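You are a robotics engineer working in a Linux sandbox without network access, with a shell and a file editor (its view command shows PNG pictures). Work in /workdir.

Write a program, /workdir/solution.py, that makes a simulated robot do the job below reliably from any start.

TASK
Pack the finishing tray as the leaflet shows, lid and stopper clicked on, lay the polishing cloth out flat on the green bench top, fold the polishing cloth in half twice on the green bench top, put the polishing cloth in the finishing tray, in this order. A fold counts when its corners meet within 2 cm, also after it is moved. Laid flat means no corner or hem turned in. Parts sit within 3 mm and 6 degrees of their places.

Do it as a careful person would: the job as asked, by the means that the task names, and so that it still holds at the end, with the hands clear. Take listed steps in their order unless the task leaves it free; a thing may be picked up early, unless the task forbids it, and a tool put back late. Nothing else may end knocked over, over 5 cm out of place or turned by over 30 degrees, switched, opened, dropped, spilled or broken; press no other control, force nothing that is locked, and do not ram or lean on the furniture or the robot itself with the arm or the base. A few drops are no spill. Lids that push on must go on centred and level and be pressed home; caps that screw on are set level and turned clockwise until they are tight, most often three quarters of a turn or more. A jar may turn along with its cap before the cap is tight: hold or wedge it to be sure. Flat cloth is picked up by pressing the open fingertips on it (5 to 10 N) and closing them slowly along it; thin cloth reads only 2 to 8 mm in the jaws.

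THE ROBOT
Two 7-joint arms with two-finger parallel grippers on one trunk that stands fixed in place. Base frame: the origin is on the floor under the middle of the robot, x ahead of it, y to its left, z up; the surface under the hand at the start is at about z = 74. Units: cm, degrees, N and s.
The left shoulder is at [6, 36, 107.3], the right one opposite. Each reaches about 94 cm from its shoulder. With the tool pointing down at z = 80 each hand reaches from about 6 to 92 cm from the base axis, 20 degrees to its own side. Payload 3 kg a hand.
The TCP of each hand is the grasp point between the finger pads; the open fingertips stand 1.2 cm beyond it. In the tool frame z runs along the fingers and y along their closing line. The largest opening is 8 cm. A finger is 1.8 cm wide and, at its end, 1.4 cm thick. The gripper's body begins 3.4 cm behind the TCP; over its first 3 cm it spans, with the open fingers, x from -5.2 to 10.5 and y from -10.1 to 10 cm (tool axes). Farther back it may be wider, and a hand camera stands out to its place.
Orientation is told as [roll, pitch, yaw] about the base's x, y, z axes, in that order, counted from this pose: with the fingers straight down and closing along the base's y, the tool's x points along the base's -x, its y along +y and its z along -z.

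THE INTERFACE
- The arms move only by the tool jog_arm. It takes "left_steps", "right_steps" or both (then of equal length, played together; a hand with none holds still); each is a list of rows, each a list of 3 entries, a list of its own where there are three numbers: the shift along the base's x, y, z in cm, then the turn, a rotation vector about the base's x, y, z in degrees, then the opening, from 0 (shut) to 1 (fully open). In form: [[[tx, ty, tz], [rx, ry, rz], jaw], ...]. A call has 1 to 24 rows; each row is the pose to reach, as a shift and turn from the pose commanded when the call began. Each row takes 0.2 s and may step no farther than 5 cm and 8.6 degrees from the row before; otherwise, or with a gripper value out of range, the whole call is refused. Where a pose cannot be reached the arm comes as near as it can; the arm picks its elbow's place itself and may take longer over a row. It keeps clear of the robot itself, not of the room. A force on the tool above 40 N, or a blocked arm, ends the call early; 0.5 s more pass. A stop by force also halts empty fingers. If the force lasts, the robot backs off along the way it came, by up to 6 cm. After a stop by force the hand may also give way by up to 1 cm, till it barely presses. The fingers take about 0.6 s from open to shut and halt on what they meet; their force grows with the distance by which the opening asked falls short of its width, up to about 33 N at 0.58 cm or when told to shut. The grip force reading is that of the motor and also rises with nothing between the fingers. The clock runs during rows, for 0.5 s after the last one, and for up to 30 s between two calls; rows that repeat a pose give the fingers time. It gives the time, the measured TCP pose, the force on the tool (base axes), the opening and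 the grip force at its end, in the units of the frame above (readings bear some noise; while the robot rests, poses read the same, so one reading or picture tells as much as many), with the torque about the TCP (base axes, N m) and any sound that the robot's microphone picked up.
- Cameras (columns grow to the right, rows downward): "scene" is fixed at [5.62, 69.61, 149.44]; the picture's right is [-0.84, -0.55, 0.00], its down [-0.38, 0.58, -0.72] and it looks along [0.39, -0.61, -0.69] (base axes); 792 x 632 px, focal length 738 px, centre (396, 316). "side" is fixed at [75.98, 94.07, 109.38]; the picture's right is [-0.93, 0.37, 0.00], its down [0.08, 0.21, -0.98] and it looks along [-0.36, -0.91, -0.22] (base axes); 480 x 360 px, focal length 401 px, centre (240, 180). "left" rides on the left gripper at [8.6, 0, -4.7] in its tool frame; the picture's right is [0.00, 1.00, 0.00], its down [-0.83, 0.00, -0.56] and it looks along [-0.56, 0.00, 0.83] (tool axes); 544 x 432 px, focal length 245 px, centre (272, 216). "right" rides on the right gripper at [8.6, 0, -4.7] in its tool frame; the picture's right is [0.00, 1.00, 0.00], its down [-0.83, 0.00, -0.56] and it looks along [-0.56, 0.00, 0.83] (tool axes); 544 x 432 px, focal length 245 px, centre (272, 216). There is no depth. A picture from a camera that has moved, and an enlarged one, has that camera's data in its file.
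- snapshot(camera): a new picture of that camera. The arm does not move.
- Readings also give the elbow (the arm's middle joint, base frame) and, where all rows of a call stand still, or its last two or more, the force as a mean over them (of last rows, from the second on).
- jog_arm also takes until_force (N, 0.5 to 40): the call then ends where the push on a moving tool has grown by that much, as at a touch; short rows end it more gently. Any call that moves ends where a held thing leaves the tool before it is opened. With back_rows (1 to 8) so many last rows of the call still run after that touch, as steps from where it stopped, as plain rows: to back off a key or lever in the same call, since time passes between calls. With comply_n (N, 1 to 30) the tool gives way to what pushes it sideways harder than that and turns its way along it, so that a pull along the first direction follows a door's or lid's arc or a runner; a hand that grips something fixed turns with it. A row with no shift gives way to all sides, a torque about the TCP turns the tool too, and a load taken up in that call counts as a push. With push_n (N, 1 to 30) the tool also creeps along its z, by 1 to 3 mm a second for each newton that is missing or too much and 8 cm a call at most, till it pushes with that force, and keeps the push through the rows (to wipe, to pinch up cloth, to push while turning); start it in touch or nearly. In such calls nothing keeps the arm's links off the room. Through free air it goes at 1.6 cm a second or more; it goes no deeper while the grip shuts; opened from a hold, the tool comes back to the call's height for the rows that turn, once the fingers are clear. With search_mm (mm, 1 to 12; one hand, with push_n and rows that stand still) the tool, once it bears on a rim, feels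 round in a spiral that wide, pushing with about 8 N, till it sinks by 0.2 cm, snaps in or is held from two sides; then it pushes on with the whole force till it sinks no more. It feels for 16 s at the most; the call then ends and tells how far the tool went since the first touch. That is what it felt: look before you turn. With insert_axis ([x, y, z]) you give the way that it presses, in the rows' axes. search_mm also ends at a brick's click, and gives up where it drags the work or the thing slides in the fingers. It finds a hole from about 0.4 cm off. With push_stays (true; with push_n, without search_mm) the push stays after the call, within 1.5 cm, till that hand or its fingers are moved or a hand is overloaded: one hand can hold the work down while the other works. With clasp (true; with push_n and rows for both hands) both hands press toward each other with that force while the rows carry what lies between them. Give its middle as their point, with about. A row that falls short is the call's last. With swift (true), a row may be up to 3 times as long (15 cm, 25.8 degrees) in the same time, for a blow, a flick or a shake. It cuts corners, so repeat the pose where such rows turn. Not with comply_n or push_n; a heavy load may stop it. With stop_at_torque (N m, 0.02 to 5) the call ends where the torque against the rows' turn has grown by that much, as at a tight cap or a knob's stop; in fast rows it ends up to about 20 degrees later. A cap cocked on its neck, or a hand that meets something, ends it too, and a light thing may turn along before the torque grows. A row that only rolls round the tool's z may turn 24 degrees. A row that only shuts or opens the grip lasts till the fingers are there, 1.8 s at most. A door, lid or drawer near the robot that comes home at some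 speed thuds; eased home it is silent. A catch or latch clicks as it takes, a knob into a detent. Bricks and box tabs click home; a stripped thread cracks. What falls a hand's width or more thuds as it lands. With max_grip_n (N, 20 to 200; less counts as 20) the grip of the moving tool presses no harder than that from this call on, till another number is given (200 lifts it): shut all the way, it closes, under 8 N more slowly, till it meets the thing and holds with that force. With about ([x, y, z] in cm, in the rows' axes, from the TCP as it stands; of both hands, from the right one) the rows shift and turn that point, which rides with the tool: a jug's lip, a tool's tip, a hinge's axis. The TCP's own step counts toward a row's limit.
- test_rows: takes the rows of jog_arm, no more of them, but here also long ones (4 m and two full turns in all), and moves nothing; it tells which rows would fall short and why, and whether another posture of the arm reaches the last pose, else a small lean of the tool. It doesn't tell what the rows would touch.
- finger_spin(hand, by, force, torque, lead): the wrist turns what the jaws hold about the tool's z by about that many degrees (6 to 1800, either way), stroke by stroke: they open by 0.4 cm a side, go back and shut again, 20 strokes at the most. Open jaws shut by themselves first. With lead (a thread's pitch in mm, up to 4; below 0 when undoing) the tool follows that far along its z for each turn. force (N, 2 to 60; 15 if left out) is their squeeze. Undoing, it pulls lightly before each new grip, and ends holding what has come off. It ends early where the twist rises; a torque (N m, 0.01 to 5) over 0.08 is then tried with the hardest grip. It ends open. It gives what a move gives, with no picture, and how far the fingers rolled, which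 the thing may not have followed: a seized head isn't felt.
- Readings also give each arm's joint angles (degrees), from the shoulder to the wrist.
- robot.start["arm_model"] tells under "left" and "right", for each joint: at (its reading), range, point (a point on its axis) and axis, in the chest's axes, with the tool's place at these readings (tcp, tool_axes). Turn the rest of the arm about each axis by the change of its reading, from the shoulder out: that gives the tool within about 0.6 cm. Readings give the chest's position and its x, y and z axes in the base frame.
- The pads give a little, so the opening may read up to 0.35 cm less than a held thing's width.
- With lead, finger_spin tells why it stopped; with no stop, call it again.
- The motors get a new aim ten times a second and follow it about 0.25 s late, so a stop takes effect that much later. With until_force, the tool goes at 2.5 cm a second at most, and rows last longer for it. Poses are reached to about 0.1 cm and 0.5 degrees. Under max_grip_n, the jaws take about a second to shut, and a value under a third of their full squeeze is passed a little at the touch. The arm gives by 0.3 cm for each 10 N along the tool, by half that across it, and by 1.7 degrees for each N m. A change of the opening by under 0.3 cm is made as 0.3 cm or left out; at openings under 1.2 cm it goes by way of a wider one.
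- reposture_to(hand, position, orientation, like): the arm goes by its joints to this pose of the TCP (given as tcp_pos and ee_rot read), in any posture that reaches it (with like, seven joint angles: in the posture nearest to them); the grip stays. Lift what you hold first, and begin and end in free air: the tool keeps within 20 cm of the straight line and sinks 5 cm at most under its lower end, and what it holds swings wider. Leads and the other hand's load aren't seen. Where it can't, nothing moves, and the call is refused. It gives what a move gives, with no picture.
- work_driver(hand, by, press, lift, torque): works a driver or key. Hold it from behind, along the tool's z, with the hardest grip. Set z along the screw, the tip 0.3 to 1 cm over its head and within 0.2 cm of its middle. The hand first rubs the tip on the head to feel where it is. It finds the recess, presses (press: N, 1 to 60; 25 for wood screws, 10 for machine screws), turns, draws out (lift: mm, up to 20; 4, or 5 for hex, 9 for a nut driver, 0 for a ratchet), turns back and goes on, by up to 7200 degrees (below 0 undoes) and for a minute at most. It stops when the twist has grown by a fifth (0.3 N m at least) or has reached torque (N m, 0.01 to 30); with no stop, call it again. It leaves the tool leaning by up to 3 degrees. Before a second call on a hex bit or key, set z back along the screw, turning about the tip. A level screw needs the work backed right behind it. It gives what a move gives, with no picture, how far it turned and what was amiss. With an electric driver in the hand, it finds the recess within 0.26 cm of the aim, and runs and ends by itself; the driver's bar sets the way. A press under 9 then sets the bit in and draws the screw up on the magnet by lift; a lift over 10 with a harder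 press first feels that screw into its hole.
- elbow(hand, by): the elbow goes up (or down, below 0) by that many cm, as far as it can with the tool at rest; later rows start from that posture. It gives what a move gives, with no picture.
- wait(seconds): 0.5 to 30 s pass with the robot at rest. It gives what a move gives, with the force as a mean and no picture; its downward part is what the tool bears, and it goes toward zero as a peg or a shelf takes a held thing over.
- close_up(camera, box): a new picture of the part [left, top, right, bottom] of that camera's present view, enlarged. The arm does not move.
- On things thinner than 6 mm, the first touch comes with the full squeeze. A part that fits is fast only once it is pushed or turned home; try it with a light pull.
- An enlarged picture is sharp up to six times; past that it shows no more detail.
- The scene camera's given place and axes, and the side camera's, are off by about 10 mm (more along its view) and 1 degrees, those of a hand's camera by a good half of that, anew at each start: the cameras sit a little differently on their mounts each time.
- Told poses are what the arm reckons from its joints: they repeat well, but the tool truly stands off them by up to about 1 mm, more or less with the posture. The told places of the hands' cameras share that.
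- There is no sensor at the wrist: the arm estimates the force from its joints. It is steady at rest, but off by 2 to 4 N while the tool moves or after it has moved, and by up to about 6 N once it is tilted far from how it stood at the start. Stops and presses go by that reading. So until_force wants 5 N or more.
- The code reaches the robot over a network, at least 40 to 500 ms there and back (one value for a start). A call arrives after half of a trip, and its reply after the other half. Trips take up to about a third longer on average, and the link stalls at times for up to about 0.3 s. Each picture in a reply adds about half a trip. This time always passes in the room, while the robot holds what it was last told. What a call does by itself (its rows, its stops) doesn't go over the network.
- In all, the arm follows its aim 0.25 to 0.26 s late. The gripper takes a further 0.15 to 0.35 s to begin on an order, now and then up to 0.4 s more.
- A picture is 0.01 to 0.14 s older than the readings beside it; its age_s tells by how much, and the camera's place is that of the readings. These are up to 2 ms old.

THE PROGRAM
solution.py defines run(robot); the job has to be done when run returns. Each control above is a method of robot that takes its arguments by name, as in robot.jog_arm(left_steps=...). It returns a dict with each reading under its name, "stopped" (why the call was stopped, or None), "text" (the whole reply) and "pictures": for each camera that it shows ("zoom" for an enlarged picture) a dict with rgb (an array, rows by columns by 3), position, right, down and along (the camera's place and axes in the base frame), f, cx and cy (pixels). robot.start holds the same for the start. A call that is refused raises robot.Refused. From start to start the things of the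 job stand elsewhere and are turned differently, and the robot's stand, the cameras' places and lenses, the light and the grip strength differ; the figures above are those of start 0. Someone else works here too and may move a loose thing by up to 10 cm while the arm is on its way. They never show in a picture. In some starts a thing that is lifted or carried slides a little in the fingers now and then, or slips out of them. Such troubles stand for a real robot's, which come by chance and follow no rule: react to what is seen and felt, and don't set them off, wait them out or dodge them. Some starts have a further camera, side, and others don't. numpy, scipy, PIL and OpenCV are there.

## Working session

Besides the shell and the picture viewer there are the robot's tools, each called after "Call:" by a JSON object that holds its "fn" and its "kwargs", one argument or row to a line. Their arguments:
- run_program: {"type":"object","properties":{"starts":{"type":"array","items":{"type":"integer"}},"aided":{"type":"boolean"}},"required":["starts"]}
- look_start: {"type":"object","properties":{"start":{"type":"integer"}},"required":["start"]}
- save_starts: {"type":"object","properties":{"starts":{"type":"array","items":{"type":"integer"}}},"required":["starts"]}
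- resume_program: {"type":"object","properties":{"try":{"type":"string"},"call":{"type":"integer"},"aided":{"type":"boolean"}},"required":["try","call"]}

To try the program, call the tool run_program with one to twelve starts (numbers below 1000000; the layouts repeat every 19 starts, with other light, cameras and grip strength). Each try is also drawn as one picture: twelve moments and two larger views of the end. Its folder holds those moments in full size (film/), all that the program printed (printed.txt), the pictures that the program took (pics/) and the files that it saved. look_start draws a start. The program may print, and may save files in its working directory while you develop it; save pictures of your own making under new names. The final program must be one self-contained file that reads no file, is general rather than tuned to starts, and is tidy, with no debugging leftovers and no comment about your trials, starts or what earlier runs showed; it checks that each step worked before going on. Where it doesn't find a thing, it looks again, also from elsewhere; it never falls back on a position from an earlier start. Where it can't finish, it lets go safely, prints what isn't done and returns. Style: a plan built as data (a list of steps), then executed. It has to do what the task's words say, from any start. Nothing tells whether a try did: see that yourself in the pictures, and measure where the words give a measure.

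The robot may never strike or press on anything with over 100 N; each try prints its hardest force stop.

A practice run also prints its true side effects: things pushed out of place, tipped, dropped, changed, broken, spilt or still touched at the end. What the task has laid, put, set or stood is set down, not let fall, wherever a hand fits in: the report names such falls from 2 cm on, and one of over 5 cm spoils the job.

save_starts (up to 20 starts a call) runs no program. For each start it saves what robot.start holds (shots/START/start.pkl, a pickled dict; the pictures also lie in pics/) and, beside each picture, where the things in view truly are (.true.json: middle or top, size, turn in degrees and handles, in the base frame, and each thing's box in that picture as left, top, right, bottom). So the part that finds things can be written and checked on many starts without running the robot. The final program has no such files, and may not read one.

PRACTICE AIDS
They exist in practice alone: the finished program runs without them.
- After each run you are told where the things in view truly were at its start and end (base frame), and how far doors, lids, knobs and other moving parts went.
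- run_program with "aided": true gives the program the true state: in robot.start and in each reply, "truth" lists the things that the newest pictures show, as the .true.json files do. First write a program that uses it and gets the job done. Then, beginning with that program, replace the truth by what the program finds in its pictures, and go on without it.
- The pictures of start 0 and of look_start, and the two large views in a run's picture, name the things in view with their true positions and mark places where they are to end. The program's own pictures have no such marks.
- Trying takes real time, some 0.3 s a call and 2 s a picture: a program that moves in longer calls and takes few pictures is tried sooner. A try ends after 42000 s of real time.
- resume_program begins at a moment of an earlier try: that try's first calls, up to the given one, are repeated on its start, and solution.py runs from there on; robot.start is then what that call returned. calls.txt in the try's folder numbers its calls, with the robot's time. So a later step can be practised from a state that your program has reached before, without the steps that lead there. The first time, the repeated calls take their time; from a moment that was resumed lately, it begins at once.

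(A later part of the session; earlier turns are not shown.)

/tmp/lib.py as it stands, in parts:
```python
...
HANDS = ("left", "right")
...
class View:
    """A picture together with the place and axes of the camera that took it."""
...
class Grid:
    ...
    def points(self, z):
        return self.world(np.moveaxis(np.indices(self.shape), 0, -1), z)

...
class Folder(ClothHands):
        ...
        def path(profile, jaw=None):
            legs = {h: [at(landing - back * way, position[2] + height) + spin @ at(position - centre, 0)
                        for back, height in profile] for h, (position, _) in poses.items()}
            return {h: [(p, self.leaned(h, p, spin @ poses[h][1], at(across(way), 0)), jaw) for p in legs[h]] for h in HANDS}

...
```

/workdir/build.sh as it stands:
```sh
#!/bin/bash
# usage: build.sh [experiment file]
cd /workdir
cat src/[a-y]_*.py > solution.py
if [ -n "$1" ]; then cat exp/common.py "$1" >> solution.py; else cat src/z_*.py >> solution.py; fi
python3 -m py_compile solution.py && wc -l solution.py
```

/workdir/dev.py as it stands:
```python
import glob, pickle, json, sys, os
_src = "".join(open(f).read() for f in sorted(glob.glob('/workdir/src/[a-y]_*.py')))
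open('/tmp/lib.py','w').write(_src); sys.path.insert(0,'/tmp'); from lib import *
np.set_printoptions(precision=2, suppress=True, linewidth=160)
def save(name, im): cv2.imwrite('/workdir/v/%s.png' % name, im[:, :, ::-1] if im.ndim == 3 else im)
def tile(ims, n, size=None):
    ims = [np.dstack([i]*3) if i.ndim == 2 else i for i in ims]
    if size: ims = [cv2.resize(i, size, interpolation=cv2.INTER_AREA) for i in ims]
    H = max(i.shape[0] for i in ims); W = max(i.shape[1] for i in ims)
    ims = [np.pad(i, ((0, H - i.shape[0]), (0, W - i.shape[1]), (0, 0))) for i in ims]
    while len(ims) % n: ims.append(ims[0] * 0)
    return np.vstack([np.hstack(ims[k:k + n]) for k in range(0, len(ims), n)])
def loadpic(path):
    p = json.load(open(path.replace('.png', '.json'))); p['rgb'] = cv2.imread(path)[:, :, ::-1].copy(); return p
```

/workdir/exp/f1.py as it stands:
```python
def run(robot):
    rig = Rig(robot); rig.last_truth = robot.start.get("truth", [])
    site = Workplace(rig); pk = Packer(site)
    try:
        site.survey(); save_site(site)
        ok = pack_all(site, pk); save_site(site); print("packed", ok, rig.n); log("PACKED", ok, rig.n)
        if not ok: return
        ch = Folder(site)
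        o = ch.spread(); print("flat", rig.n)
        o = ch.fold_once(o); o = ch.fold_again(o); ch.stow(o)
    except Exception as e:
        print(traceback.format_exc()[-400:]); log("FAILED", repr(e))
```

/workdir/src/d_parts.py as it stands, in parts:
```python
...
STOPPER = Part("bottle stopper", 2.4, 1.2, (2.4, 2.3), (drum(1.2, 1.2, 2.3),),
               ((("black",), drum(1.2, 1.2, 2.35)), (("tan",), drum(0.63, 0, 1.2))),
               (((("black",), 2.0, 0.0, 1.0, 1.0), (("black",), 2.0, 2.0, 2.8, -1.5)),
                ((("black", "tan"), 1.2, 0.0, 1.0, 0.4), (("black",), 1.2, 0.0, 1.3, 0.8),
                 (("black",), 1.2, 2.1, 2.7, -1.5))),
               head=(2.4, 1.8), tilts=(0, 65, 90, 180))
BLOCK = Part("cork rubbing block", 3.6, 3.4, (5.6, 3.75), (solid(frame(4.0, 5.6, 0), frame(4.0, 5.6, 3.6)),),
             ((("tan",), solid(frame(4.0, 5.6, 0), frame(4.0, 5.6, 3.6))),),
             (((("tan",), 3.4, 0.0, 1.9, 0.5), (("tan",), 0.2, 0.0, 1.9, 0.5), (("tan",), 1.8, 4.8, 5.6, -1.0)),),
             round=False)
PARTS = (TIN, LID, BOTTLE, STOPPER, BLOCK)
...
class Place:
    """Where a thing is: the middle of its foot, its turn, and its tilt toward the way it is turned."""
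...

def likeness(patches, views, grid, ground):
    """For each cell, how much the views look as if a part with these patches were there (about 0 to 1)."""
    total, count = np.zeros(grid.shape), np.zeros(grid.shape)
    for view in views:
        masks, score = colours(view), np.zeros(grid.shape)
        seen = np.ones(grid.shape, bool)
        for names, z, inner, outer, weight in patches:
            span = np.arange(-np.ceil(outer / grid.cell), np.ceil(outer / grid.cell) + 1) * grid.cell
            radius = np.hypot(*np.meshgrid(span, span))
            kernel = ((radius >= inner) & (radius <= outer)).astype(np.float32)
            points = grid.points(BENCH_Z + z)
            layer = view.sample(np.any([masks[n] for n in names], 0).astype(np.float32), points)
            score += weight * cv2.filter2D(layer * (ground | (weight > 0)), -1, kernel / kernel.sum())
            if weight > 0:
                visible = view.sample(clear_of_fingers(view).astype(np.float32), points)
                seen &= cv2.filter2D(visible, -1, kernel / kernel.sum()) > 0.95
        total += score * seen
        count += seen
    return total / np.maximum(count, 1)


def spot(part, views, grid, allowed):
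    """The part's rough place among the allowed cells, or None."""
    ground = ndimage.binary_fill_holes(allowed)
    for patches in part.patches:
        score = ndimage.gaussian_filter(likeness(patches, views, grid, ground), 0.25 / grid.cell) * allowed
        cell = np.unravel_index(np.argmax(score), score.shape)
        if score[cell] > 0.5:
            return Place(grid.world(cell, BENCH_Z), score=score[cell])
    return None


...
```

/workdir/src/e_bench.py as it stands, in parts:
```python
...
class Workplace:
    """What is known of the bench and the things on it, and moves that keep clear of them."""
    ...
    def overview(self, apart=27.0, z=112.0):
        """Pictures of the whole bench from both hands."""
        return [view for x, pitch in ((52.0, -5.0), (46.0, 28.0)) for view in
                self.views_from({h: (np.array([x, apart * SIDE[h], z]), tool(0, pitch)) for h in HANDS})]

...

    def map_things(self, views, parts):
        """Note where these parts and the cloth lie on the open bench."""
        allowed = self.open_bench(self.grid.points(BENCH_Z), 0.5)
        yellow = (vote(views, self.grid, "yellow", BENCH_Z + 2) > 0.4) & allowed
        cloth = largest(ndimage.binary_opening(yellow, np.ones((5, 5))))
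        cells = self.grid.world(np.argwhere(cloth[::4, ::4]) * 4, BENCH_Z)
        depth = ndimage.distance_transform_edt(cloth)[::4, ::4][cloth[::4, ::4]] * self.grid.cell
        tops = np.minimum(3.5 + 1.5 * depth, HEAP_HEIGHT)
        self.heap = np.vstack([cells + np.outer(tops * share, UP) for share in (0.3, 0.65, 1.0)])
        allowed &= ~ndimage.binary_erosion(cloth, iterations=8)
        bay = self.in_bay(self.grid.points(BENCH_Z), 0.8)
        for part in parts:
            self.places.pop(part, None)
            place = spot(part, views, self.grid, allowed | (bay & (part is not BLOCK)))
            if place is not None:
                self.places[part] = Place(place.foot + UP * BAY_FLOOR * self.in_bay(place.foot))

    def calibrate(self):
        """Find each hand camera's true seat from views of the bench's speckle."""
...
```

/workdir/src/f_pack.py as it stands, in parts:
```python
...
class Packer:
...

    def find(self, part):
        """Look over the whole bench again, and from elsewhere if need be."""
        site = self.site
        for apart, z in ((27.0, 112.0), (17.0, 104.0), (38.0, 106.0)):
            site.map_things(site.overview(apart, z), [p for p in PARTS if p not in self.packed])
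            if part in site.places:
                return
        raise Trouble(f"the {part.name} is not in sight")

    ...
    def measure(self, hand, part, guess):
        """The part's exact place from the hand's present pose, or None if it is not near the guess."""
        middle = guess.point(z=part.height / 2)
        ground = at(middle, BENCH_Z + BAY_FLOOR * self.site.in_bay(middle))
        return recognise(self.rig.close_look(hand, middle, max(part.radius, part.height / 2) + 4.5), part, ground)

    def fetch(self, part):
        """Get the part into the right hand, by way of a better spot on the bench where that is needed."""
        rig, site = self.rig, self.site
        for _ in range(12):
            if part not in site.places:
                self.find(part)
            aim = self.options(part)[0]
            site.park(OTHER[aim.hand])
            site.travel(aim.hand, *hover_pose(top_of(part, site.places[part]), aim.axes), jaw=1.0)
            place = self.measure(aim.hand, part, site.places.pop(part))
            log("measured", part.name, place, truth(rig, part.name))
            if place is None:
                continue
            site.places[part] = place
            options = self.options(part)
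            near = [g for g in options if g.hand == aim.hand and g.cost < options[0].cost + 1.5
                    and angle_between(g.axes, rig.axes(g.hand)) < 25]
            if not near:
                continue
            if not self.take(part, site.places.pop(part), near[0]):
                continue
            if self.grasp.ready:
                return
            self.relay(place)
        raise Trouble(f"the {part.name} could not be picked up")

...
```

View /workdir/v/a.png

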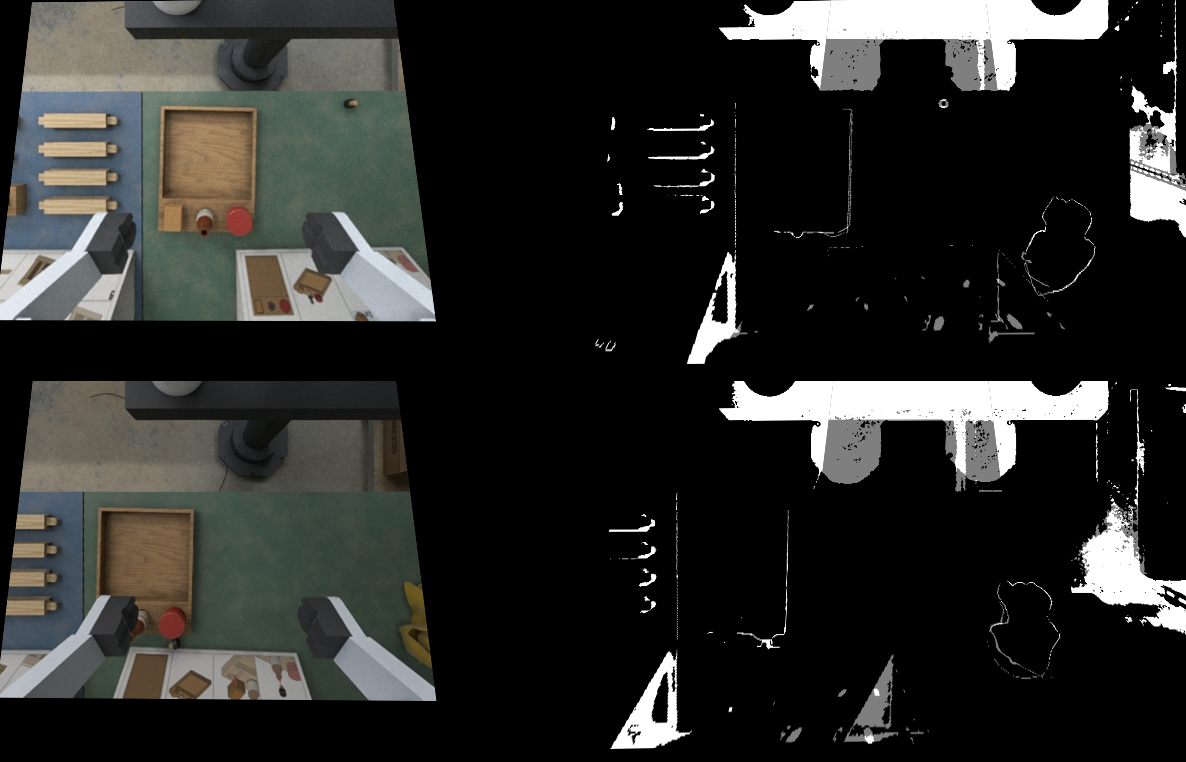

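```bash
cd /workdir && python3 - <<'E'
def sub(path, old, new, count=1):
    s=open(path).read(); assert old in s, (path, old[:60]); open(path,'w').write(s.replace(old,new,count))
p='src/d_parts.py'
sub(p,'def likeness(patches, views, grid, ground):','def likeness(patches, views, grid):')
sub(p,'layer * (ground | (weight > 0))','layer')
sub(p,'''    ground = ndimage.binary_fill_holes(allowed)
    for patches in part.patches:
        score = ndimage.gaussian_filter(likeness(patches, views, grid, ground), 0.25 / grid.cell) * allowed
''','''    for patches in part.patches:
        score = ndimage.gaussian_filter(likeness(patches, views, grid), 0.25 / grid.cell) * allowed
''')
sub(p,'''((("black", "tan"), 1.2, 0.0, 1.0, 0.4), (("black",), 1.2, 0.0, 1.3, 0.8),''','''((("black", "tan"), 1.2, 0.0, 1.0, 0.25), (("black",), 1.2, 0.0, 1.3, 1.0),''')
p='src/e_bench.py'
sub(p,'''    def map_things(self, views, parts):
        """Note where these parts and the cloth lie on the open bench."""''','''    def map_things(self, views, parts, ruled_out=()):
        """Note where these parts and the cloth lie, on the open bench or in the tray's bay."""''')
sub(p,'''        for part in parts:
            self.places.pop(part, None)
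            place = spot(part, views, self.grid, allowed | (bay & (part is not BLOCK)))
''','''        for part in parts:
            self.places.pop(part, None)
            cells = allowed | (bay & (part is not BLOCK))
            for xy in (xy for missed, xy in ruled_out if missed is part):
                cells = cells & (np.linalg.norm(self.grid.points(0)[..., :2] - xy, axis=-1) > 2.5)
            place = spot(part, views, self.grid, cells)
''')
p='src/f_pack.py'
sub(p,'''    def find(self, part):
        """Look over the whole bench again, and from elsewhere if need be."""
        site = self.site
        for apart, z in ((27.0, 112.0), (17.0, 104.0), (38.0, 106.0)):
            site.map_things(site.overview(apart, z), [p for p in PARTS if p not in self.packed])
''','''    def find(self, part, misses):
        """Look over the whole bench again, and from elsewhere if need be; a spot missed twice is ruled out."""
        site = self.site
        ruled_out = [(part, a) for k, a in enumerate(misses) if any(np.linalg.norm(a - b) < 2.0 for b in misses[:k])]
        for apart, z in ((27.0, 112.0), (17.0, 104.0), (38.0, 106.0)):
            site.map_things(site.overview(apart, z), [p for p in PARTS if p not in self.packed], ruled_out)
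''')
sub(p,'''        rig, site = self.rig, self.site
        for _ in range(12):
            if part not in site.places:
                self.find(part)
''','''        rig, site, misses = self.rig, self.site, []
        for _ in range(12):
            if part not in site.places:
                self.find(part, misses)
''')
sub(p,'''            place = self.measure(aim.hand, part, site.places.pop(part))
''','''            guess = site.places.pop(part)
            place = self.measure(aim.hand, part, guess)
''')
sub(p,'''            if place is None:
                continue
            site.places[part] = place
''','''            if place is None:
                misses.append(guess.foot[:2])
                continue
            site.places[part] = place
''')
E
python3 - <<'E'
import sys; sys.path.insert(0,'/workdir')
from dev import *
for r in ('006_start2','006_start14'):
    S=pickle.load(open(f'runs/{r}/site.pkl','rb'))
    fs=sorted(glob.glob(f'runs/{r}/pics/*left.png')+glob.glob(f'runs/{r}/pics/*right.png'))[-4:]
    views=[View(loadpic(f),S['corr'][h],S['gain'][h]) for f,h in zip(fs,HANDS*2)]
    site=Workplace(None); site.bench, site.leaflet, site.tray = S["bench"], S["leaflet"], Place(*S["tray"])
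    site.map_things(views,[STOPPER]); print({p.name:v.foot for p,v in site.places.items()})
E
./build.sh exp/f1.py
```

```text
{'bottle stopper': array([35.75,  7.5 , 74.  ])}
{'bottle stopper': array([ 74.75, -36.25,  74.  ])}
1782 solution.py
```

Call:
{"fn": "run_program", "kwargs": {
  "starts": [0,1,2,3,4,5,6,7,8,9,14,16],
  "aided": true
}}

```text
start 0: the program ran to its end; ended at 501 s after 212 calls; force stops 0; side effects: none; picture: runs/038_start0/film.png
truly, at the start (base frame, cm): wax tin middle [37.1, 35.8, 76.0], turned -122.0 degrees; teak oil bottle middle [62.5, 32.5, 78.1], turned 125.0 degrees; cork rubbing block middle [49.5, 9.6, 75.8], turned -16.0 degrees; wax tin lid middle [39.0, 20.8, 74.6], turned 173.0 degrees; bottle stopper middle [46.8, 15.8, 75.2], turned 102.0 degrees; polishing cloth middle [69.9, 19.3, 75.8], its own corners [[64.9, 27.5, 74.2], [57.7, 20.6, 74.1], [79.7, 15.6, 74.1], [72.0, 25.3, 74.1]], 27% lying open; green bench top top [58.5, -10.0, 74.0], turned -90.0 degrees; finishing tray top [43.5, -43.0, 74.6], turned -90.0 degrees; leaflet middle [74.0, -16.7, 87.3], turned -91.0 degrees; finishing tray middle [47.0, -43.0, 75.4], turned -90.0 degrees
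truly, at the end (base frame, cm): wax tin middle [56.8, -40.7, 77.2], turned 106.0 degrees; teak oil bottle middle [62.5, 32.5, 78.1], turned 125.0 degrees; cork rubbing block middle [49.5, 9.6, 75.8], turned -16.0 degrees; wax tin lid middle [47.4, -6.1, 74.6], turned -5.0 degrees; bottle stopper middle [46.8, 15.8, 75.2], turned 102.0 degrees; polishing cloth middle [69.9, 19.3, 75.8], its own corners [[64.9, 27.5, 74.2], [57.7, 20.6, 74.1], [79.7, 15.6, 74.1], [72.0, 25.3, 74.1]], 27% lying open; green bench top top [58.5, -10.0, 74.0], turned -90.0 degrees; finishing tray top [40.5, -44.1, 74.6], turned -106.0 degrees; leaflet middle [74.0, -16.7, 87.3], turned -91.0 degrees; finishing tray middle [43.8, -45.0, 75.4], turned -106.0 degrees
the wax tin lid does not click on
the wax tin lid does not click on
the wax tin lid does not click on
the wax tin lid does not click on
packed False 212

start 1: the program ran to its end; ended at 493 s after 214 calls; force stops 0; side effects: none; picture: runs/038_start1/film.png
truly, at the start (base frame, cm): wax tin middle [41.3, 23.8, 76.0], turned 84.0 degrees; teak oil bottle middle [25.4, 25.8, 78.1], turned 57.0 degrees; cork rubbing block middle [39.0, -2.0, 75.8], turned -123.0 degrees; wax tin lid middle [26.8, 16.2, 74.6], turned -153.0 degrees; bottle stopper middle [43.8, 13.6, 75.2], turned -78.0 degrees; polishing cloth middle [61.5, 20.0, 76.1], its own corners [[58.6, 26.5, 74.1], [51.3, 20.2, 74.1], [69.9, 16.6, 74.1], [68.8, 29.0, 74.4]], 24% lying open; green bench top top [53.5, -10.0, 74.0], turned -90.0 degrees; finishing tray top [38.5, -43.0, 74.6], turned -90.0 degrees; leaflet middle [69.6, -12.4, 87.3], turned -93.0 degrees; finishing tray middle [42.0, -43.0, 75.4], turned -90.0 degrees
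truly, at the end (base frame, cm): wax tin middle [53.2, -38.4, 77.2], turned -12.0 degrees; teak oil bottle middle [25.4, 25.8, 78.1], turned 57.0 degrees; cork rubbing block middle [39.0, -2.0, 75.8], turned -123.0 degrees; wax tin lid middle [48.2, -14.0, 74.6], turned 8.0 degrees; bottle stopper middle [43.8, 13.6, 75.2], turned -78.0 degrees; polishing cloth middle [61.5, 20.0, 76.1], its own corners [[58.6, 26.5, 74.1], [51.3, 20.2, 74.1], [69.9, 16.6, 74.1], [68.8, 29.0, 74.4]], 24% lying open; green bench top top [53.5, -10.0, 74.0], turned -90.0 degrees; finishing tray top [37.4, -43.0, 74.6], turned -102.0 degrees; leaflet middle [69.9, -12.2, 87.3], turned -92.0 degrees; finishing tray middle [40.8, -43.7, 75.4], turned -102.0 degrees
the wax tin lid does not click on
the wax tin lid does not click on
the wax tin lid does not click on
the wax tin lid does not click on
packed False 214

start 2: the program ran to its end; ended at 356 s after 267 calls; force stops 0; side effects: none; picture: runs/038_start2/film.png
truly, at the start (base frame, cm): wax tin middle [40.1, 36.7, 76.0], turned -25.0 degrees; teak oil bottle middle [66.0, 49.0, 78.1], turned 96.0 degrees; cork rubbing block middle [61.5, 20.6, 75.8], turned 120.0 degrees; wax tin lid middle [49.4, 39.3, 74.6], turned -59.0 degrees; bottle stopper middle [46.2, 15.9, 75.2], turned -52.0 degrees; polishing cloth middle [70.7, 36.4, 75.8], its own corners [[63.7, 42.3, 74.1], [58.7, 35.1, 75.8], [78.6, 32.0, 74.0], [72.4, 45.9, 74.1]], 24% lying open; green bench top top [63.5, 5.0, 74.0], turned -90.0 degrees; finishing tray top [48.5, -28.0, 74.6], turned -90.0 degrees; leaflet middle [82.1, 0.1, 87.3], turned -89.0 degrees; finishing tray middle [52.0, -28.0, 75.4], turned -90.0 degrees
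truly, at the end (base frame, cm): wax tin middle [67.4, -10.8, 76.6], turned -1.0 degrees; teak oil bottle middle [66.0, 49.0, 78.1], turned 96.0 degrees; cork rubbing block middle [61.5, 20.6, 75.8], turned 120.0 degrees; wax tin lid middle [49.4, 39.3, 74.6], turned -59.0 degrees; bottle stopper middle [46.2, 15.9, 75.2], turned -52.0 degrees; polishing cloth middle [70.7, 36.4, 75.8], its own corners [[63.7, 42.3, 74.1], [58.7, 35.1, 75.8], [78.6, 32.0, 74.0], [72.4, 45.9, 74.1]], 24% lying open; green bench top top [63.5, 5.0, 74.0], turned -90.0 degrees; finishing tray top [48.5, -28.0, 74.6], turned -90.0 degrees; single groove rail middle [40.0, -60.5, 75.1], turned 0.0 degrees; leaflet middle [82.1, 0.1, 87.3], turned -89.0 degrees; single groove rail middle [47.0, -60.5, 75.1], turned 0.0 degrees; double groove rail middle [54.0, -60.5, 75.1], turned 0.0 degrees
the wax tin left the fingers
no hand fits round the wax tin
no hand fits round the wax tin
no hand fits round the wax tin
packed False 267

start 3: the program ran to its end; ended at 156 s after 64 calls; force stops 0; side effects: none; picture: runs/038_start3/film.png
truly, at the start (base frame, cm): wax tin middle [41.2, 6.1, 76.0], turned 160.0 degrees; teak oil bottle middle [45.6, 40.6, 78.1], turned 82.0 degrees; cork rubbing block middle [51.9, 17.8, 75.8], turned -124.0 degrees; wax tin lid middle [42.4, 29.3, 74.6], turned 56.0 degrees; bottle stopper middle [53.4, 28.2, 75.2], turned 14.0 degrees; polishing cloth middle [76.8, 24.9, 76.0], its own corners [[70.1, 29.3, 74.1], [67.7, 19.9, 74.3], [84.4, 24.3, 74.2], [84.1, 32.9, 74.7]], 23% lying open; green bench top top [63.5, -5.0, 74.0], turned -90.0 degrees; finishing tray top [48.5, -38.0, 74.6], turned -90.0 degrees; leaflet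 middle [79.2, -12.7, 87.3], turned -92.0 degrees; finishing tray middle [52.0, -38.0, 75.4], turned -90.0 degrees
truly, at the end (base frame, cm): wax tin middle [47.6, -16.1, 76.0], turned 135.0 degrees; teak oil bottle middle [45.6, 40.6, 78.1], turned 82.0 degrees; cork rubbing block middle [51.9, 17.8, 75.8], turned -124.0 degrees; wax tin lid middle [42.4, 29.3, 74.6], turned 56.0 degrees; bottle stopper middle [53.4, 28.2, 75.2], turned 14.0 degrees; polishing cloth middle [76.8, 24.9, 76.0], its own corners [[70.1, 29.3, 74.1], [67.7, 19.9, 74.3], [84.4, 24.3, 74.2], [84.1, 32.9, 74.7]], 23% lying open; green bench top top [63.5, -5.0, 74.0], turned -90.0 degrees; finishing tray top [47.1, -38.1, 74.6], turned -90.0 degrees; leaflet middle [79.2, -12.7, 87.3], turned -92.0 degrees; finishing tray middle [50.6, -38.1, 75.4], turned -90.0 degrees
the wax tin does not go into its pocket
^^^^^^^^^^^^^^^^^^
  File "solution.py", line 1113, in relay
    self.carry(position + UP * (rise + 1.2), axes)
    ~~~~~~~~~~^^^^^^^^^^^^^^^^^^^^^^^^^^^^^^^^^^^^
  File "solution.py", line 1080, in carry
    self.check_hold()
    ~~~~~~~~~~~~~~~^^
  File "solution.py", line 1028, in check_hold
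    raise Slipped(f"the {part.name} left the fingers")
<run_path>.Slipped: the wax tin left the fingers

start 4: the program ran to its end; ended at 102 s after 64 calls; force stops 0; side effects: none; picture: runs/038_start4/film.png
truly, at the start (base frame, cm): wax tin middle [46.9, 28.8, 76.0], turned 95.0 degrees; teak oil bottle middle [62.5, 27.2, 78.1], turned 109.0 degrees; cork rubbing block middle [50.4, 2.7, 75.8], turned -119.0 degrees; wax tin lid middle [39.9, 18.5, 74.6], turned -78.0 degrees; bottle stopper middle [55.4, 25.5, 75.2], turned 103.0 degrees; polishing cloth middle [75.5, 12.7, 75.8], its own corners [[68.7, 18.2, 74.1], [64.8, 8.3, 74.3], [86.6, 14.8, 74.3], [83.4, 20.5, 74.1]], 25% lying open; green bench top top [63.5, -15.0, 74.0], turned -90.0 degrees; finishing tray top [48.5, -48.0, 74.6], turned -90.0 degrees; leaflet middle [80.6, -20.0, 87.3], turned -88.0 degrees; finishing tray middle [52.0, -48.0, 75.4], turned -90.0 degrees
truly, at the end (base frame, cm): wax tin middle [66.0, -30.7, 76.6], turned 179.0 degrees; teak oil bottle middle [62.5, 27.2, 78.1], turned 109.0 degrees; cork rubbing block middle [50.4, 2.7, 75.8], turned -119.0 degrees; wax tin lid middle [39.9, 18.5, 74.6], turned -78.0 degrees; bottle stopper middle [55.4, 25.5, 75.2], turned 103.0 degrees; polishing cloth middle [75.5, 12.7, 75.8], its own corners [[68.7, 18.2, 74.1], [64.8, 8.3, 74.3], [86.6, 14.8, 74.3], [83.4, 20.5, 74.1]], 25% lying open; green bench top top [63.5, -15.0, 74.0], turned -90.0 degrees; finishing tray top [48.5, -48.0, 74.6], turned -90.0 degrees; finishing tray middle [52.0, -48.0, 75.4], turned -90.0 degrees; water bottle middle [51.0, 82.5, 105.4], turned 0.0 degrees; leaflet middle [80.6, -20.0, 87.3], turned -88.0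 degrees
the wax tin left the fingers
no hand fits round the wax tin
no hand fits round the wax tin
no hand fits round the wax tin
packed False 64

start 5: the program ran to its end; ended at 261 s after 145 calls; force stops 1, the hardest at 81 N; side effects: none; picture: runs/038_start5/film.png
truly, at the start (base frame, cm): wax tin middle [39.2, 30.2, 76.0], turned 126.0 degrees; teak oil bottle middle [44.2, 38.5, 78.1], turned -37.0 degrees; cork rubbing block middle [60.6, 13.8, 75.8], turned -179.0 degrees; wax tin lid middle [46.0, 6.1, 74.6], turned 65.0 degrees; bottle stopper middle [51.8, 19.8, 75.2], turned -143.0 degrees; polishing cloth middle [70.0, 27.8, 75.9], its own corners [[64.5, 33.4, 74.1], [60.4, 22.6, 74.3], [79.7, 29.7, 74.1], [71.3, 38.3, 74.1]], 23% lying open; green bench top top [63.5, -5.0, 74.0], turned -90.0 degrees; finishing tray top [48.5, -38.0, 74.6], turned -90.0 degrees; leaflet middle [79.3, -15.7, 87.3], turned -88.0 degrees; finishing tray middle [52.0, -38.0, 75.4], turned -90.0 degrees
truly, at the end (base frame, cm): wax tin middle [54.8, -19.8, 77.2], turned -173.0 degrees; teak oil bottle middle [44.2, 38.5, 78.1], turned -37.0 degrees; cork rubbing block middle [60.6, 13.8, 75.8], turned -179.0 degrees; wax tin lid middle [48.0, -4.0, 74.6], turned -84.0 degrees; bottle stopper middle [51.8, 19.8, 75.2], turned -143.0 degrees; polishing cloth middle [70.0, 27.8, 75.9], its own corners [[64.5, 33.4, 74.1], [60.4, 22.6, 74.3], [79.7, 29.7, 74.1], [71.3, 38.3, 74.1]], 23% lying open; green bench top top [63.5, -5.0, 74.0], turned -90.0 degrees; finishing tray top [42.0, -30.3, 74.6], turned -78.0 degrees; finishing tray middle [45.4, -29.5, 75.4], turned -78.0 degrees; leaflet middle [79.3, -15.7, 87.3], turned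 -88.0 degrees; lid middle [51.0, 92.5, 115.8], turned 0.0 degrees; water bottle middle [51.0, 92.5, 105.4], turned 0.0 degrees; box of wood screws middle [34.0, 92.5, 97.4], turned 0.0 degrees; wood stain tin middle [18.0, 92.5, 100.7], turned 0.0 degrees
the wax tin lid left the fingers
the wax tin lid does not click on
the tray is not where it was
the tray is not where it was
packed False 145

start 6: the program ran to its end; ended at 491 s after 211 calls; force stops 0; side effects: none; picture: runs/038_start6/film.png
truly, at the start (base frame, cm): wax tin middle [42.0, 30.2, 76.0], turned -71.0 degrees; teak oil bottle middle [41.4, 37.8, 78.1], turned 163.0 degrees; cork rubbing block middle [36.2, 15.8, 75.8], turned 59.0 degrees; wax tin lid middle [27.3, 20.9, 74.6], turned -173.0 degrees; bottle stopper middle [34.4, -0.7, 75.2], turned -55.0 degrees; polishing cloth middle [62.4, 24.0, 75.8], its own corners [[57.7, 31.0, 74.1], [51.3, 23.1, 76.1], [71.3, 23.6, 74.1], [70.9, 31.0, 74.1]], 27% lying open; green bench top top [53.5, -5.0, 74.0], turned -90.0 degrees; finishing tray top [38.5, -38.0, 74.6], turned -90.0 degrees; leaflet middle [70.4, -11.2, 87.3], turned -85.0 degrees; finishing tray middle [42.0, -38.0, 75.4], turned -90.0 degrees
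truly, at the end (base frame, cm): wax tin middle [51.4, -35.4, 77.2], turned 72.0 degrees; teak oil bottle middle [41.4, 37.8, 78.1], turned 163.0 degrees; cork rubbing block middle [36.2, 15.8, 75.8], turned 59.0 degrees; wax tin lid middle [46.1, -8.0, 74.6], turned 44.0 degrees; bottle stopper middle [34.4, -0.7, 75.2], turned -55.0 degrees; polishing cloth middle [62.4, 24.0, 75.8], its own corners [[57.7, 31.0, 74.1], [51.3, 23.1, 76.1], [71.3, 23.6, 74.1], [70.9, 31.0, 74.1]], 27% lying open; green bench top top [53.5, -5.0, 74.0], turned -90.0 degrees; finishing tray top [35.5, -39.5, 74.6], turned -103.0 degrees; leaflet middle [70.4, -11.2, 87.3], turned -85.0 degrees; finishing tray middle [38.9, -40.2, 75.4], turned -103.0 degrees; box of wood screws middle [24.0, 92.5, 97.4], turned 0.0 degrees
the wax tin lid does not click on
the wax tin lid does not click on
the wax tin lid does not click on
the wax tin lid does not click on
packed False 211

start 7: the program ran to its end; ended at 987 s after 454 calls; force stops 4, the hardest at 78 N; side effects: none; picture: runs/038_start7/film.png
truly, at the start (base frame, cm): wax tin middle [29.3, -3.5, 76.0], turned -31.0 degrees; teak oil bottle middle [46.2, 30.6, 78.1], turned -26.0 degrees; cork rubbing block middle [35.7, 16.3, 75.8], turned -70.0 degrees; wax tin lid middle [26.8, 17.4, 74.6], turned 5.0 degrees; bottle stopper middle [38.8, -3.5, 75.2], turned 30.0 degrees; polishing cloth middle [60.0, 20.0, 75.9], its own corners [[54.3, 25.5, 74.1], [48.6, 17.0, 74.4], [67.7, 13.7, 74.1], [64.4, 28.4, 74.1]], 25% lying open; green bench top top [48.5, -10.0, 74.0], turned -90.0 degrees; finishing tray top [33.5, -43.0, 74.6], turned -90.0 degrees; leaflet middle [66.1, -18.1, 87.3],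 turned -93.0 degrees; finishing tray middle [37.0, -43.0, 75.4], turned -90.0 degrees
truly, at the end (base frame, cm): wax tin middle [49.6, -39.4, 77.2], turned -159.0 degrees; teak oil bottle middle [47.7, -47.0, 79.3], turned -83.0 degrees; cork rubbing block middle [46.0, -54.2, 77.0], turned -104.0 degrees; wax tin lid middle [49.6, -39.4, 79.0], turned -158.0 degrees; bottle stopper middle [47.7, -47.0, 83.4], turned -18.0 degrees; polishing cloth middle [24.3, -4.2, 74.7], its own corners [[18.6, 18.6, 74.1], [35.1, -4.7, 74.2], [24.3, -24.6, 74.1], [37.3, -2.7, 74.6]], 33% lying open; green bench top top [48.5, -10.0, 74.0], turned -90.0 degrees; finishing tray top [33.4, -43.3, 74.6], turned -103.0 degrees
the wax tin lid does not click on
the wax tin lid does not click on
the wax tin lid does not click on
packed True 271
Traceback (most recent call last):
  File "solution.py", line 1779, in run
    o = ch.spread(); print("flat", rig.n)
  File "solution.py", line 1583, in spread
    raise Trouble("the cloth does not lie flat")
<run_path>.Trouble: the cloth does not lie flat

start 8: the program ran to its end; ended at 693 s after 375 calls; force stops 2, the hardest at 51 N; side effects: none; picture: runs/038_start8/film.png
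truly, at the start (base frame, cm): wax tin middle [36.8, -3.3, 76.0], turned -159.0 degrees; teak oil bottle middle [38.7, 8.9, 78.1], turned -121.0 degrees; cork rubbing block middle [46.9, 9.8, 75.8], turned 96.0 degrees; wax tin lid middle [31.6, 19.7, 74.6], turned -105.0 degrees; bottle stopper middle [47.7, 16.9, 75.2], turned -2.0 degrees; polishing cloth middle [68.0, 18.8, 75.9], its own corners [[63.3, 26.2, 74.1], [57.4, 18.8, 75.1], [77.2, 16.1, 74.1], [75.6, 26.0, 74.1]], 25% lying open; green bench top top [58.5, -15.0, 74.0], turned -90.0 degrees; finishing tray top [43.5, -48.0, 74.6], turned -90.0 degrees; leaflet middle [74.7, -19.3, 87.3], turned -93.0 degrees; finishing tray middle [47.0, -48.0, 75.4], turned -90.0 degrees
truly, at the end (base frame, cm): wax tin middle [47.4, -6.1, 76.0], turned 4.0 degrees; teak oil bottle middle [38.7, 8.9, 78.1], turned -121.0 degrees; cork rubbing block middle [46.9, 9.8, 75.8], turned 96.0 degrees; wax tin lid middle [47.4, -6.1, 77.8], turned 103.0 degrees; bottle stopper middle [47.7, 16.9, 75.2], turned -2.0 degrees; polishing cloth middle [68.0, 18.8, 75.9], its own corners [[63.3, 26.2, 74.1], [57.4, 18.8, 75.1], [77.2, 16.1, 74.1], [75.6, 26.0, 74.1]], 25% lying open; green bench top top [58.5, -15.0, 74.0], turned -90.0 degrees; finishing tray top [40.8, -40.5, 74.6], turned -81.0 degrees; water bottle middle [46.0, 82.5, 105.4], turned 0.0 degrees; leaflet middle [74.7, -19.3, 87.3], turned -93.0 degrees; finishing tray middle [44.3, -40.0, 75.4], turned -81.0 degrees
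the wax tin lid does not click on
the wax tin lid does not click on
the wax tin lid does not click on
the wax tin lid could not be picked up
packed False 375

start 9: the program ran to its end; ended at 476 s after 200 calls; force stops 1, the hardest at 45 N; side effects: none; picture: runs/038_start9/film.png
truly, at the start (base frame, cm): wax tin middle [28.3, 30.2, 76.0], turned 157.0 degrees; teak oil bottle middle [38.7, 27.4, 78.1], turned 94.0 degrees; cork rubbing block middle [45.3, 40.1, 75.8], turned 45.0 degrees; wax tin lid middle [39.0, 7.1, 74.6], turned 135.0 degrees; bottle stopper middle [43.7, 30.6, 75.2], turned 179.0 degrees; polishing cloth middle [64.7, 28.2, 75.8], its own corners [[58.7, 34.5, 74.1], [53.0, 25.5, 74.3], [73.7, 25.6, 74.1], [68.7, 37.8, 74.1]], 30% lying open; green bench top top [53.5, -5.0, 74.0], turned -90.0 degrees; finishing tray top [38.5, -38.0, 74.6], turned -90.0 degrees; leaflet middle [70.1, -8.0, 87.3], turned -85.0 degrees; finishing tray middle [42.0, -38.0, 75.4], turned -90.0 degrees
truly, at the end (base frame, cm): wax tin middle [54.9, -26.6, 77.2], turned -8.0 degrees; teak oil bottle middle [38.7, 27.4, 78.1], turned 94.0 degrees; cork rubbing block middle [45.3, 40.1, 75.8], turned 45.0 degrees; wax tin lid middle [41.9, -0.5, 74.6], turned -87.0 degrees; bottle stopper middle [43.7, 30.6, 75.2], turned 179.0 degrees; polishing cloth middle [64.7, 28.2, 75.8], its own corners [[58.7, 34.5, 74.1], [53.0, 25.5, 74.3], [73.7, 25.6, 74.1], [68.7, 37.8, 74.1]], 30% lying open; green bench top top [53.5, -5.0, 74.0], turned -90.0 degrees; finishing tray top [38.8, -29.7, 74.6], turned -106.0 degrees; leaflet middle [70.1, -8.0, 87.3], turned -85.0 degrees; finishing tray middle [42.2, -30.7, 75.4],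 turned -106.0 degrees
the wax tin lid does not click on
the wax tin lid does not click on
the wax tin lid does not click on
the wax tin lid does not click on
packed False 200

start 14: the program ran to its end; ended at 688 s after 280 calls; force stops 1, the hardest at 86 N; side effects: none; picture: runs/038_start14/film.png
truly, at the start (base frame, cm): wax tin middle [45.1, 26.6, 76.0], turned 66.0 degrees; teak oil bottle middle [44.7, 0.8, 78.1], turned -115.0 degrees; cork rubbing block middle [47.2, 14.4, 75.8], turned -6.0 degrees; wax tin lid middle [64.7, 3.3, 74.6], turned -106.0 degrees; bottle stopper middle [54.8, 17.4, 75.2], turned 38.0 degrees; polishing cloth middle [71.0, 27.2, 76.1], its own corners [[65.1, 31.7, 74.1], [60.6, 22.1, 74.1], [81.2, 25.7, 74.3], [74.6, 36.9, 74.1]], 23% lying open; green bench top top [68.5, -10.0, 74.0], turned -90.0 degrees; finishing tray top [53.5, -43.0, 74.6], turned -90.0 degrees; finishing tray middle [57.0, -43.0, 75.4], turned -90.0 degrees; leaflet middle [87.3, -27.1, 87.3], turned -92.0 degrees
truly, at the end (base frame, cm): wax tin middle [67.8, -31.8, 77.2], turned 38.0 degrees; teak oil bottle middle [68.0, -39.6, 79.3], turned 77.0 degrees; cork rubbing block middle [47.2, 14.4, 75.8], turned -6.0 degrees; wax tin lid middle [67.8, -31.8, 79.0], turned -160.0 degrees; bottle stopper middle [48.0, -4.0, 75.2], turned -158.0 degrees; polishing cloth middle [71.0, 27.2, 76.1], its own corners [[65.1, 31.7, 74.1], [60.6, 22.1, 74.1], [81.2, 25.7, 74.3], [74.6, 36.9, 74.1]], 23% lying open; green bench top top [68.5, -10.0, 74.0], turned -90.0 degrees; finishing tray top [53.3, -39.7, 74.6], turned -89.0 degrees; box of wood screws middle [39.0, 87.5, 97.4], turned 0.0 degrees; wood stain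 tin middle [23.0, 87.5, 100.7], turned 0.0 degrees; water bottle middle [56.0, 87.5, 105.4], turned 0.0 degrees; finishing tray middle [56.8, -39.7, 75.4], turned -89.0 degrees; leaflet middle [87.3, -27.1, 87.3], turned -92.0 degrees
the wax tin lid does not click on
the bottle stopper does not click on
the bottle stopper does not click on
the bottle stopper does not click on
the bottle stopper does not click on
packed False 280

start 16: the program ran to its end; ended at 839 s after 383 calls; force stops 3, the hardest at 65 N; side effects: none; picture: runs/038_start16/film.png
truly, at the start (base frame, cm): wax tin middle [41.6, 20.6, 76.0], turned 119.0 degrees; teak oil bottle middle [51.8, 2.2, 78.1], turned -103.0 degrees; cork rubbing block middle [45.7, -1.2, 75.8], turned -177.0 degrees; wax tin lid middle [29.9, 21.5, 74.6], turned -63.0 degrees; bottle stopper middle [39.3, 5.8, 75.2], turned -41.0 degrees; polishing cloth middle [68.3, 22.1, 76.0], its own corners [[62.3, 25.0, 74.1], [61.0, 17.2, 76.3], [74.5, 25.9, 74.1], [72.0, 32.5, 74.1]], 24% lying open; green bench top top [58.5, -10.0, 74.0], turned -90.0 degrees; finishing tray top [43.5, -43.0, 74.6], turned -90.0 degrees; leaflet middle [75.5, -19.2, 87.3], turned -94.0 degrees; finishing tray middle [47.0, -43.0, 75.4], turned -90.0 degrees
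truly, at the end (base frame, cm): wax tin middle [57.3, -38.8, 77.2], turned -129.0 degrees; teak oil bottle middle [56.3, -46.7, 79.3], turned -139.0 degrees; cork rubbing block middle [55.3, -53.9, 77.0], turned -98.0 degrees; wax tin lid middle [57.3, -38.8, 79.0], turned -168.0 degrees; bottle stopper middle [56.3, -46.7, 83.4], turned -58.0 degrees; polishing cloth middle [39.5, -3.5, 74.7], its own corners [[43.0, -15.1, 74.5], [36.0, -7.8, 74.3], [36.9, 17.8, 74.1], [58.5, -3.7, 74.2]], 62% lying open; green bench top top [58.5, -10.0, 74.0], turned -90.0 degrees; finishing tray top [41.7, -44.3, 74.6], turned -97.0 degrees
the wax tin lid does not click on
the wax tin lid does not click on
packed True 207
Traceback (most recent call last):
  File "solution.py", line 1779, in run
    o = ch.spread(); print("flat", rig.n)
  File "solution.py", line 1583, in spread
    raise Trouble("the cloth does not lie flat")
<run_path>.Trouble: the cloth does not lie flat
```

```bash
cd /workdir; sed -n '20,62p' runs/038_start0/log.txt | cut -c1-260; echo; grep -h "lid short\|heard" runs/006_start*/log.txt | sed 's/.*\(w[0-9.]* F\)/\1/' | cut -c1-170 | head -30
```

```text
#41  t=72 (6s) l [47.41, -5.99, 79.31] [0, 15, -20] w5.04 F[-0.9, 0.5, -1.9] e2  
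slid wax tin [-0.05 -0.   -0.  ] -0.9 0.34
inhand held wax tin [ 0.04  0.05 -0.04] tilt 0 w 5.04
#43  t=74 (2s) l [47.43, -6.01, 78.17] [0, 15, -20] w5.04 F[-0.3, 0.6, -0.3] e2 stopped in row 5 (left hand): TOUCH was asked; the commanded pose now lies  
#44  t=75 (1s) l [47.43, -6.01, 78.17] [0, 15, -20] w6.64 F[-0.4, 0.6, -0.3] e2  
#45  t=77 (1s) l [47.39, -5.97, 87.12] [0, 15, -20] w6.64 F[-0.3, 0.0, -0.6] e2  
#46  t=80 (2s) l [42.7, 25.96, 101.97] [0, 7, -10] w6.64 F[-0.8, -0.5, -0.6] e1  
#47  t=83 (2s) l [37.96, 57.99, 116.01] [0, 0, 0] w6.64 F[1.0, 0.5, 0.0] e9  
#48  t=87 (2s) r [48.12, -15.92, 115.95] [0, 0, 20] w8.00 F[0.1, 0.2, -1.0] e-2  
#49  t=90 (3s) r [50.93, -4.31, 87.04] [0, 0, 26] w8.00 F[-0.1, -1.1, 0.8] e3  
measured wax tin Place(foot=array([47.31, -5.88, 74.  ]), yaw=np.float64(0.0), tilt=0, score=np.float64(0.3280359920563962)) {'centre': [47.3, -6.0, 76.0], 'yaw': -142.0, 'tilt': 0, 'foot_top_z': [74.0, 78.0]}
#51  t=92 (1s) r [47.3, -5.88, 80.68] [0, 0, 26] w7.20 F[0.2, -0.3, 2.3] e3  
#53  t=94 (1s) r [47.32, -5.85, 77.86] [0, 0, 26] w7.20 F[0.4, -0.5, 0.3] e4  
#54  t=96 (2s) r [47.32, -5.83, 77.86] [0, 0, 26] w5.04 F[0.2, -0.3, 0.3] e4  
inhand taken wax tin [ 0.02 -0.05  0.  ] tilt 0 w 5.04
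#56  t=101 (5s) r [62.0, -35.39, 85.83] [0, 0, 0] w5.04 F[0.2, 0.3, 1.0] e1  
slid wax tin [-0.12 -0.    0.1 ] -0.5 0.34
inhand held wax tin [-0.01 -0.01 -0.03] tilt 0 w 5.04
tray Place(foot=array([ 46.97, -42.96,  74.  ]), yaw=np.float64(-0.06645123474253366), tilt=0.0, score=np.float64(0.19588049996699175))
#59  t=104 (4s) r [58.09, -35.37, 81.27] [0, 0, 0] w5.04 F[0.0, 1.1, 0.3] e1  
#60  t=107 (3s) r [58.18, -35.38, 79.04] [0, 0, 0] w5.04 F[0.7, -0.1, -0.1] e1 stopped in row 9 (right hand): TOUCH was asked; the commanded pose now lies 
wax tin short -0.02
#61  t=108 (1s) r [58.18, -35.38, 79.04] [0, 0, 0] w6.56 F[0.9, 0.0, -0.1] e1  
#62  t=110 (1s) r [58.15, -35.37, 88.05] [0, 0, 0] w6.56 F[-0.2, 0.3, -0.3] e1  
#63  t=111 (1s) r [62.11, -35.41, 88.14] [0, 0, 0] w7.96 F[0.5, -0.9, -0.4] e1  
confirm wax tin [0.   0.02 0.  ] 0.39 {'centre': [58.2, -35.4, 77.2], 'yaw': -168.0, 'tilt': 0, 'foot_top_z': [75.2, 79.2]}
#65  t=115 (3s) r [42.74, 22.19, 85.55] [0, 0, 20] w7.96 F[1.4, -1.6, 1.5] e5  
measured wax tin lid Place(foot=array([38.92, 20.79, 74.  ]), yaw=np.float64(0.0), tilt=0, score=np.float64(0.41137961242404153)) {'centre': [39.0, 20.8, 74.6], 'yaw': 173.0, 'tilt': 0, 'foot_top_z': [74.0, 75.3]}
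#67  t=117 (1s) r [38.87, 20.75, 77.98] [0, 0, 20] w7.96 F[0.1, 0.1, 1.2] e5  
#69  t=119 (1s) r [38.94, 20.81, 75.45] [0, 0, 20] w7.96 F[-0.3, -1.3, 0.3] e5  
#70  t=121 (2s) r [38.95, 20.82, 75.45] [0, 0, 20] w5.68 F[-0.4, -1.3, 0.3] e5  
inhand taken wax tin lid [-0.08 -0.03 -0.05] tilt 0 w 5.68
#72  t=125 (4s) r [41.07, -15.16, 76.46] [0, 0, 9] w5.68 F[-2.0, 0.0, 0.3] e3  
#73  t=128 (4s) r [62.04, -35.41, 88.18] [0, 0, 0] w5.68 F[-0.5, 1.1, 0.4] e2  
slid wax tin lid [-0.16  0.    0.07] -1.2 0.43
inhand held wax tin lid [-0.1  -0.09 -0.02] tilt 1 w 5.68
tray Place(foot=array([ 46.99, -42.97,  74.  ]), yaw=np.float64(0.11038585291641685), tilt=0.0, score=np.float64(0.20323243572327734))
#77  t=131 (2s) r [58.19, -35.39, 81.26] [0, 0, 0] w5.68 F[0.0, 0.3, 1.6] e3  
#78  t=131 (1s) r [58.12, -35.31, 81.31] [0, 0, 0] w5.68 F[0.8, -1.2, 1.4] e3  
#79  t=132 (1s) r [58.15, -35.3, 81.16] [0, 0, 0] w5.68 F[-0.5, -0.8, 1.4] e3  
#80  t=134 (2s) r [58.16, -35.37, 79.89] [0, 0, 0] w5.68 F[0.0, -1.3, 2.3] e3 stopped in row 6 (right hand): TOUCH was asked; the commanded pose now lies 
#81  t=151 (29s) r [57.98, -35.98, 79.83] [0, -1, 0] w5.68 F[5.5, -0.6, 8.0] e3  {'the right tool went since': [-0.17, -0.57, -0.05]}
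wax tin lid short 0.03 

wax tin lid short -0.06
wax tin lid short 0.06
wax tin lid short 0.06
wax tin lid short 0.06
w3.74 F[-2.0, -0.9, 1.7]  {'heard': 'thud', 'stops so far': '1, the hardest at 46 N'}
wax tin lid short 0.03
w0.00 F[-0.2, 1.3, -1.3] stopped in row 8 (right hand): the held thing left the tool; the commanded  {'heard': 'thud'}
wax tin lid short 0.0
w2.23 F[-1.6, -0.1, 4.2] stopped in row 4 (right hand): it sank and bears again, or is held from two {'the right tool went since': [0.12, -0.21, -0.11], 'heard': 'snap'}
```

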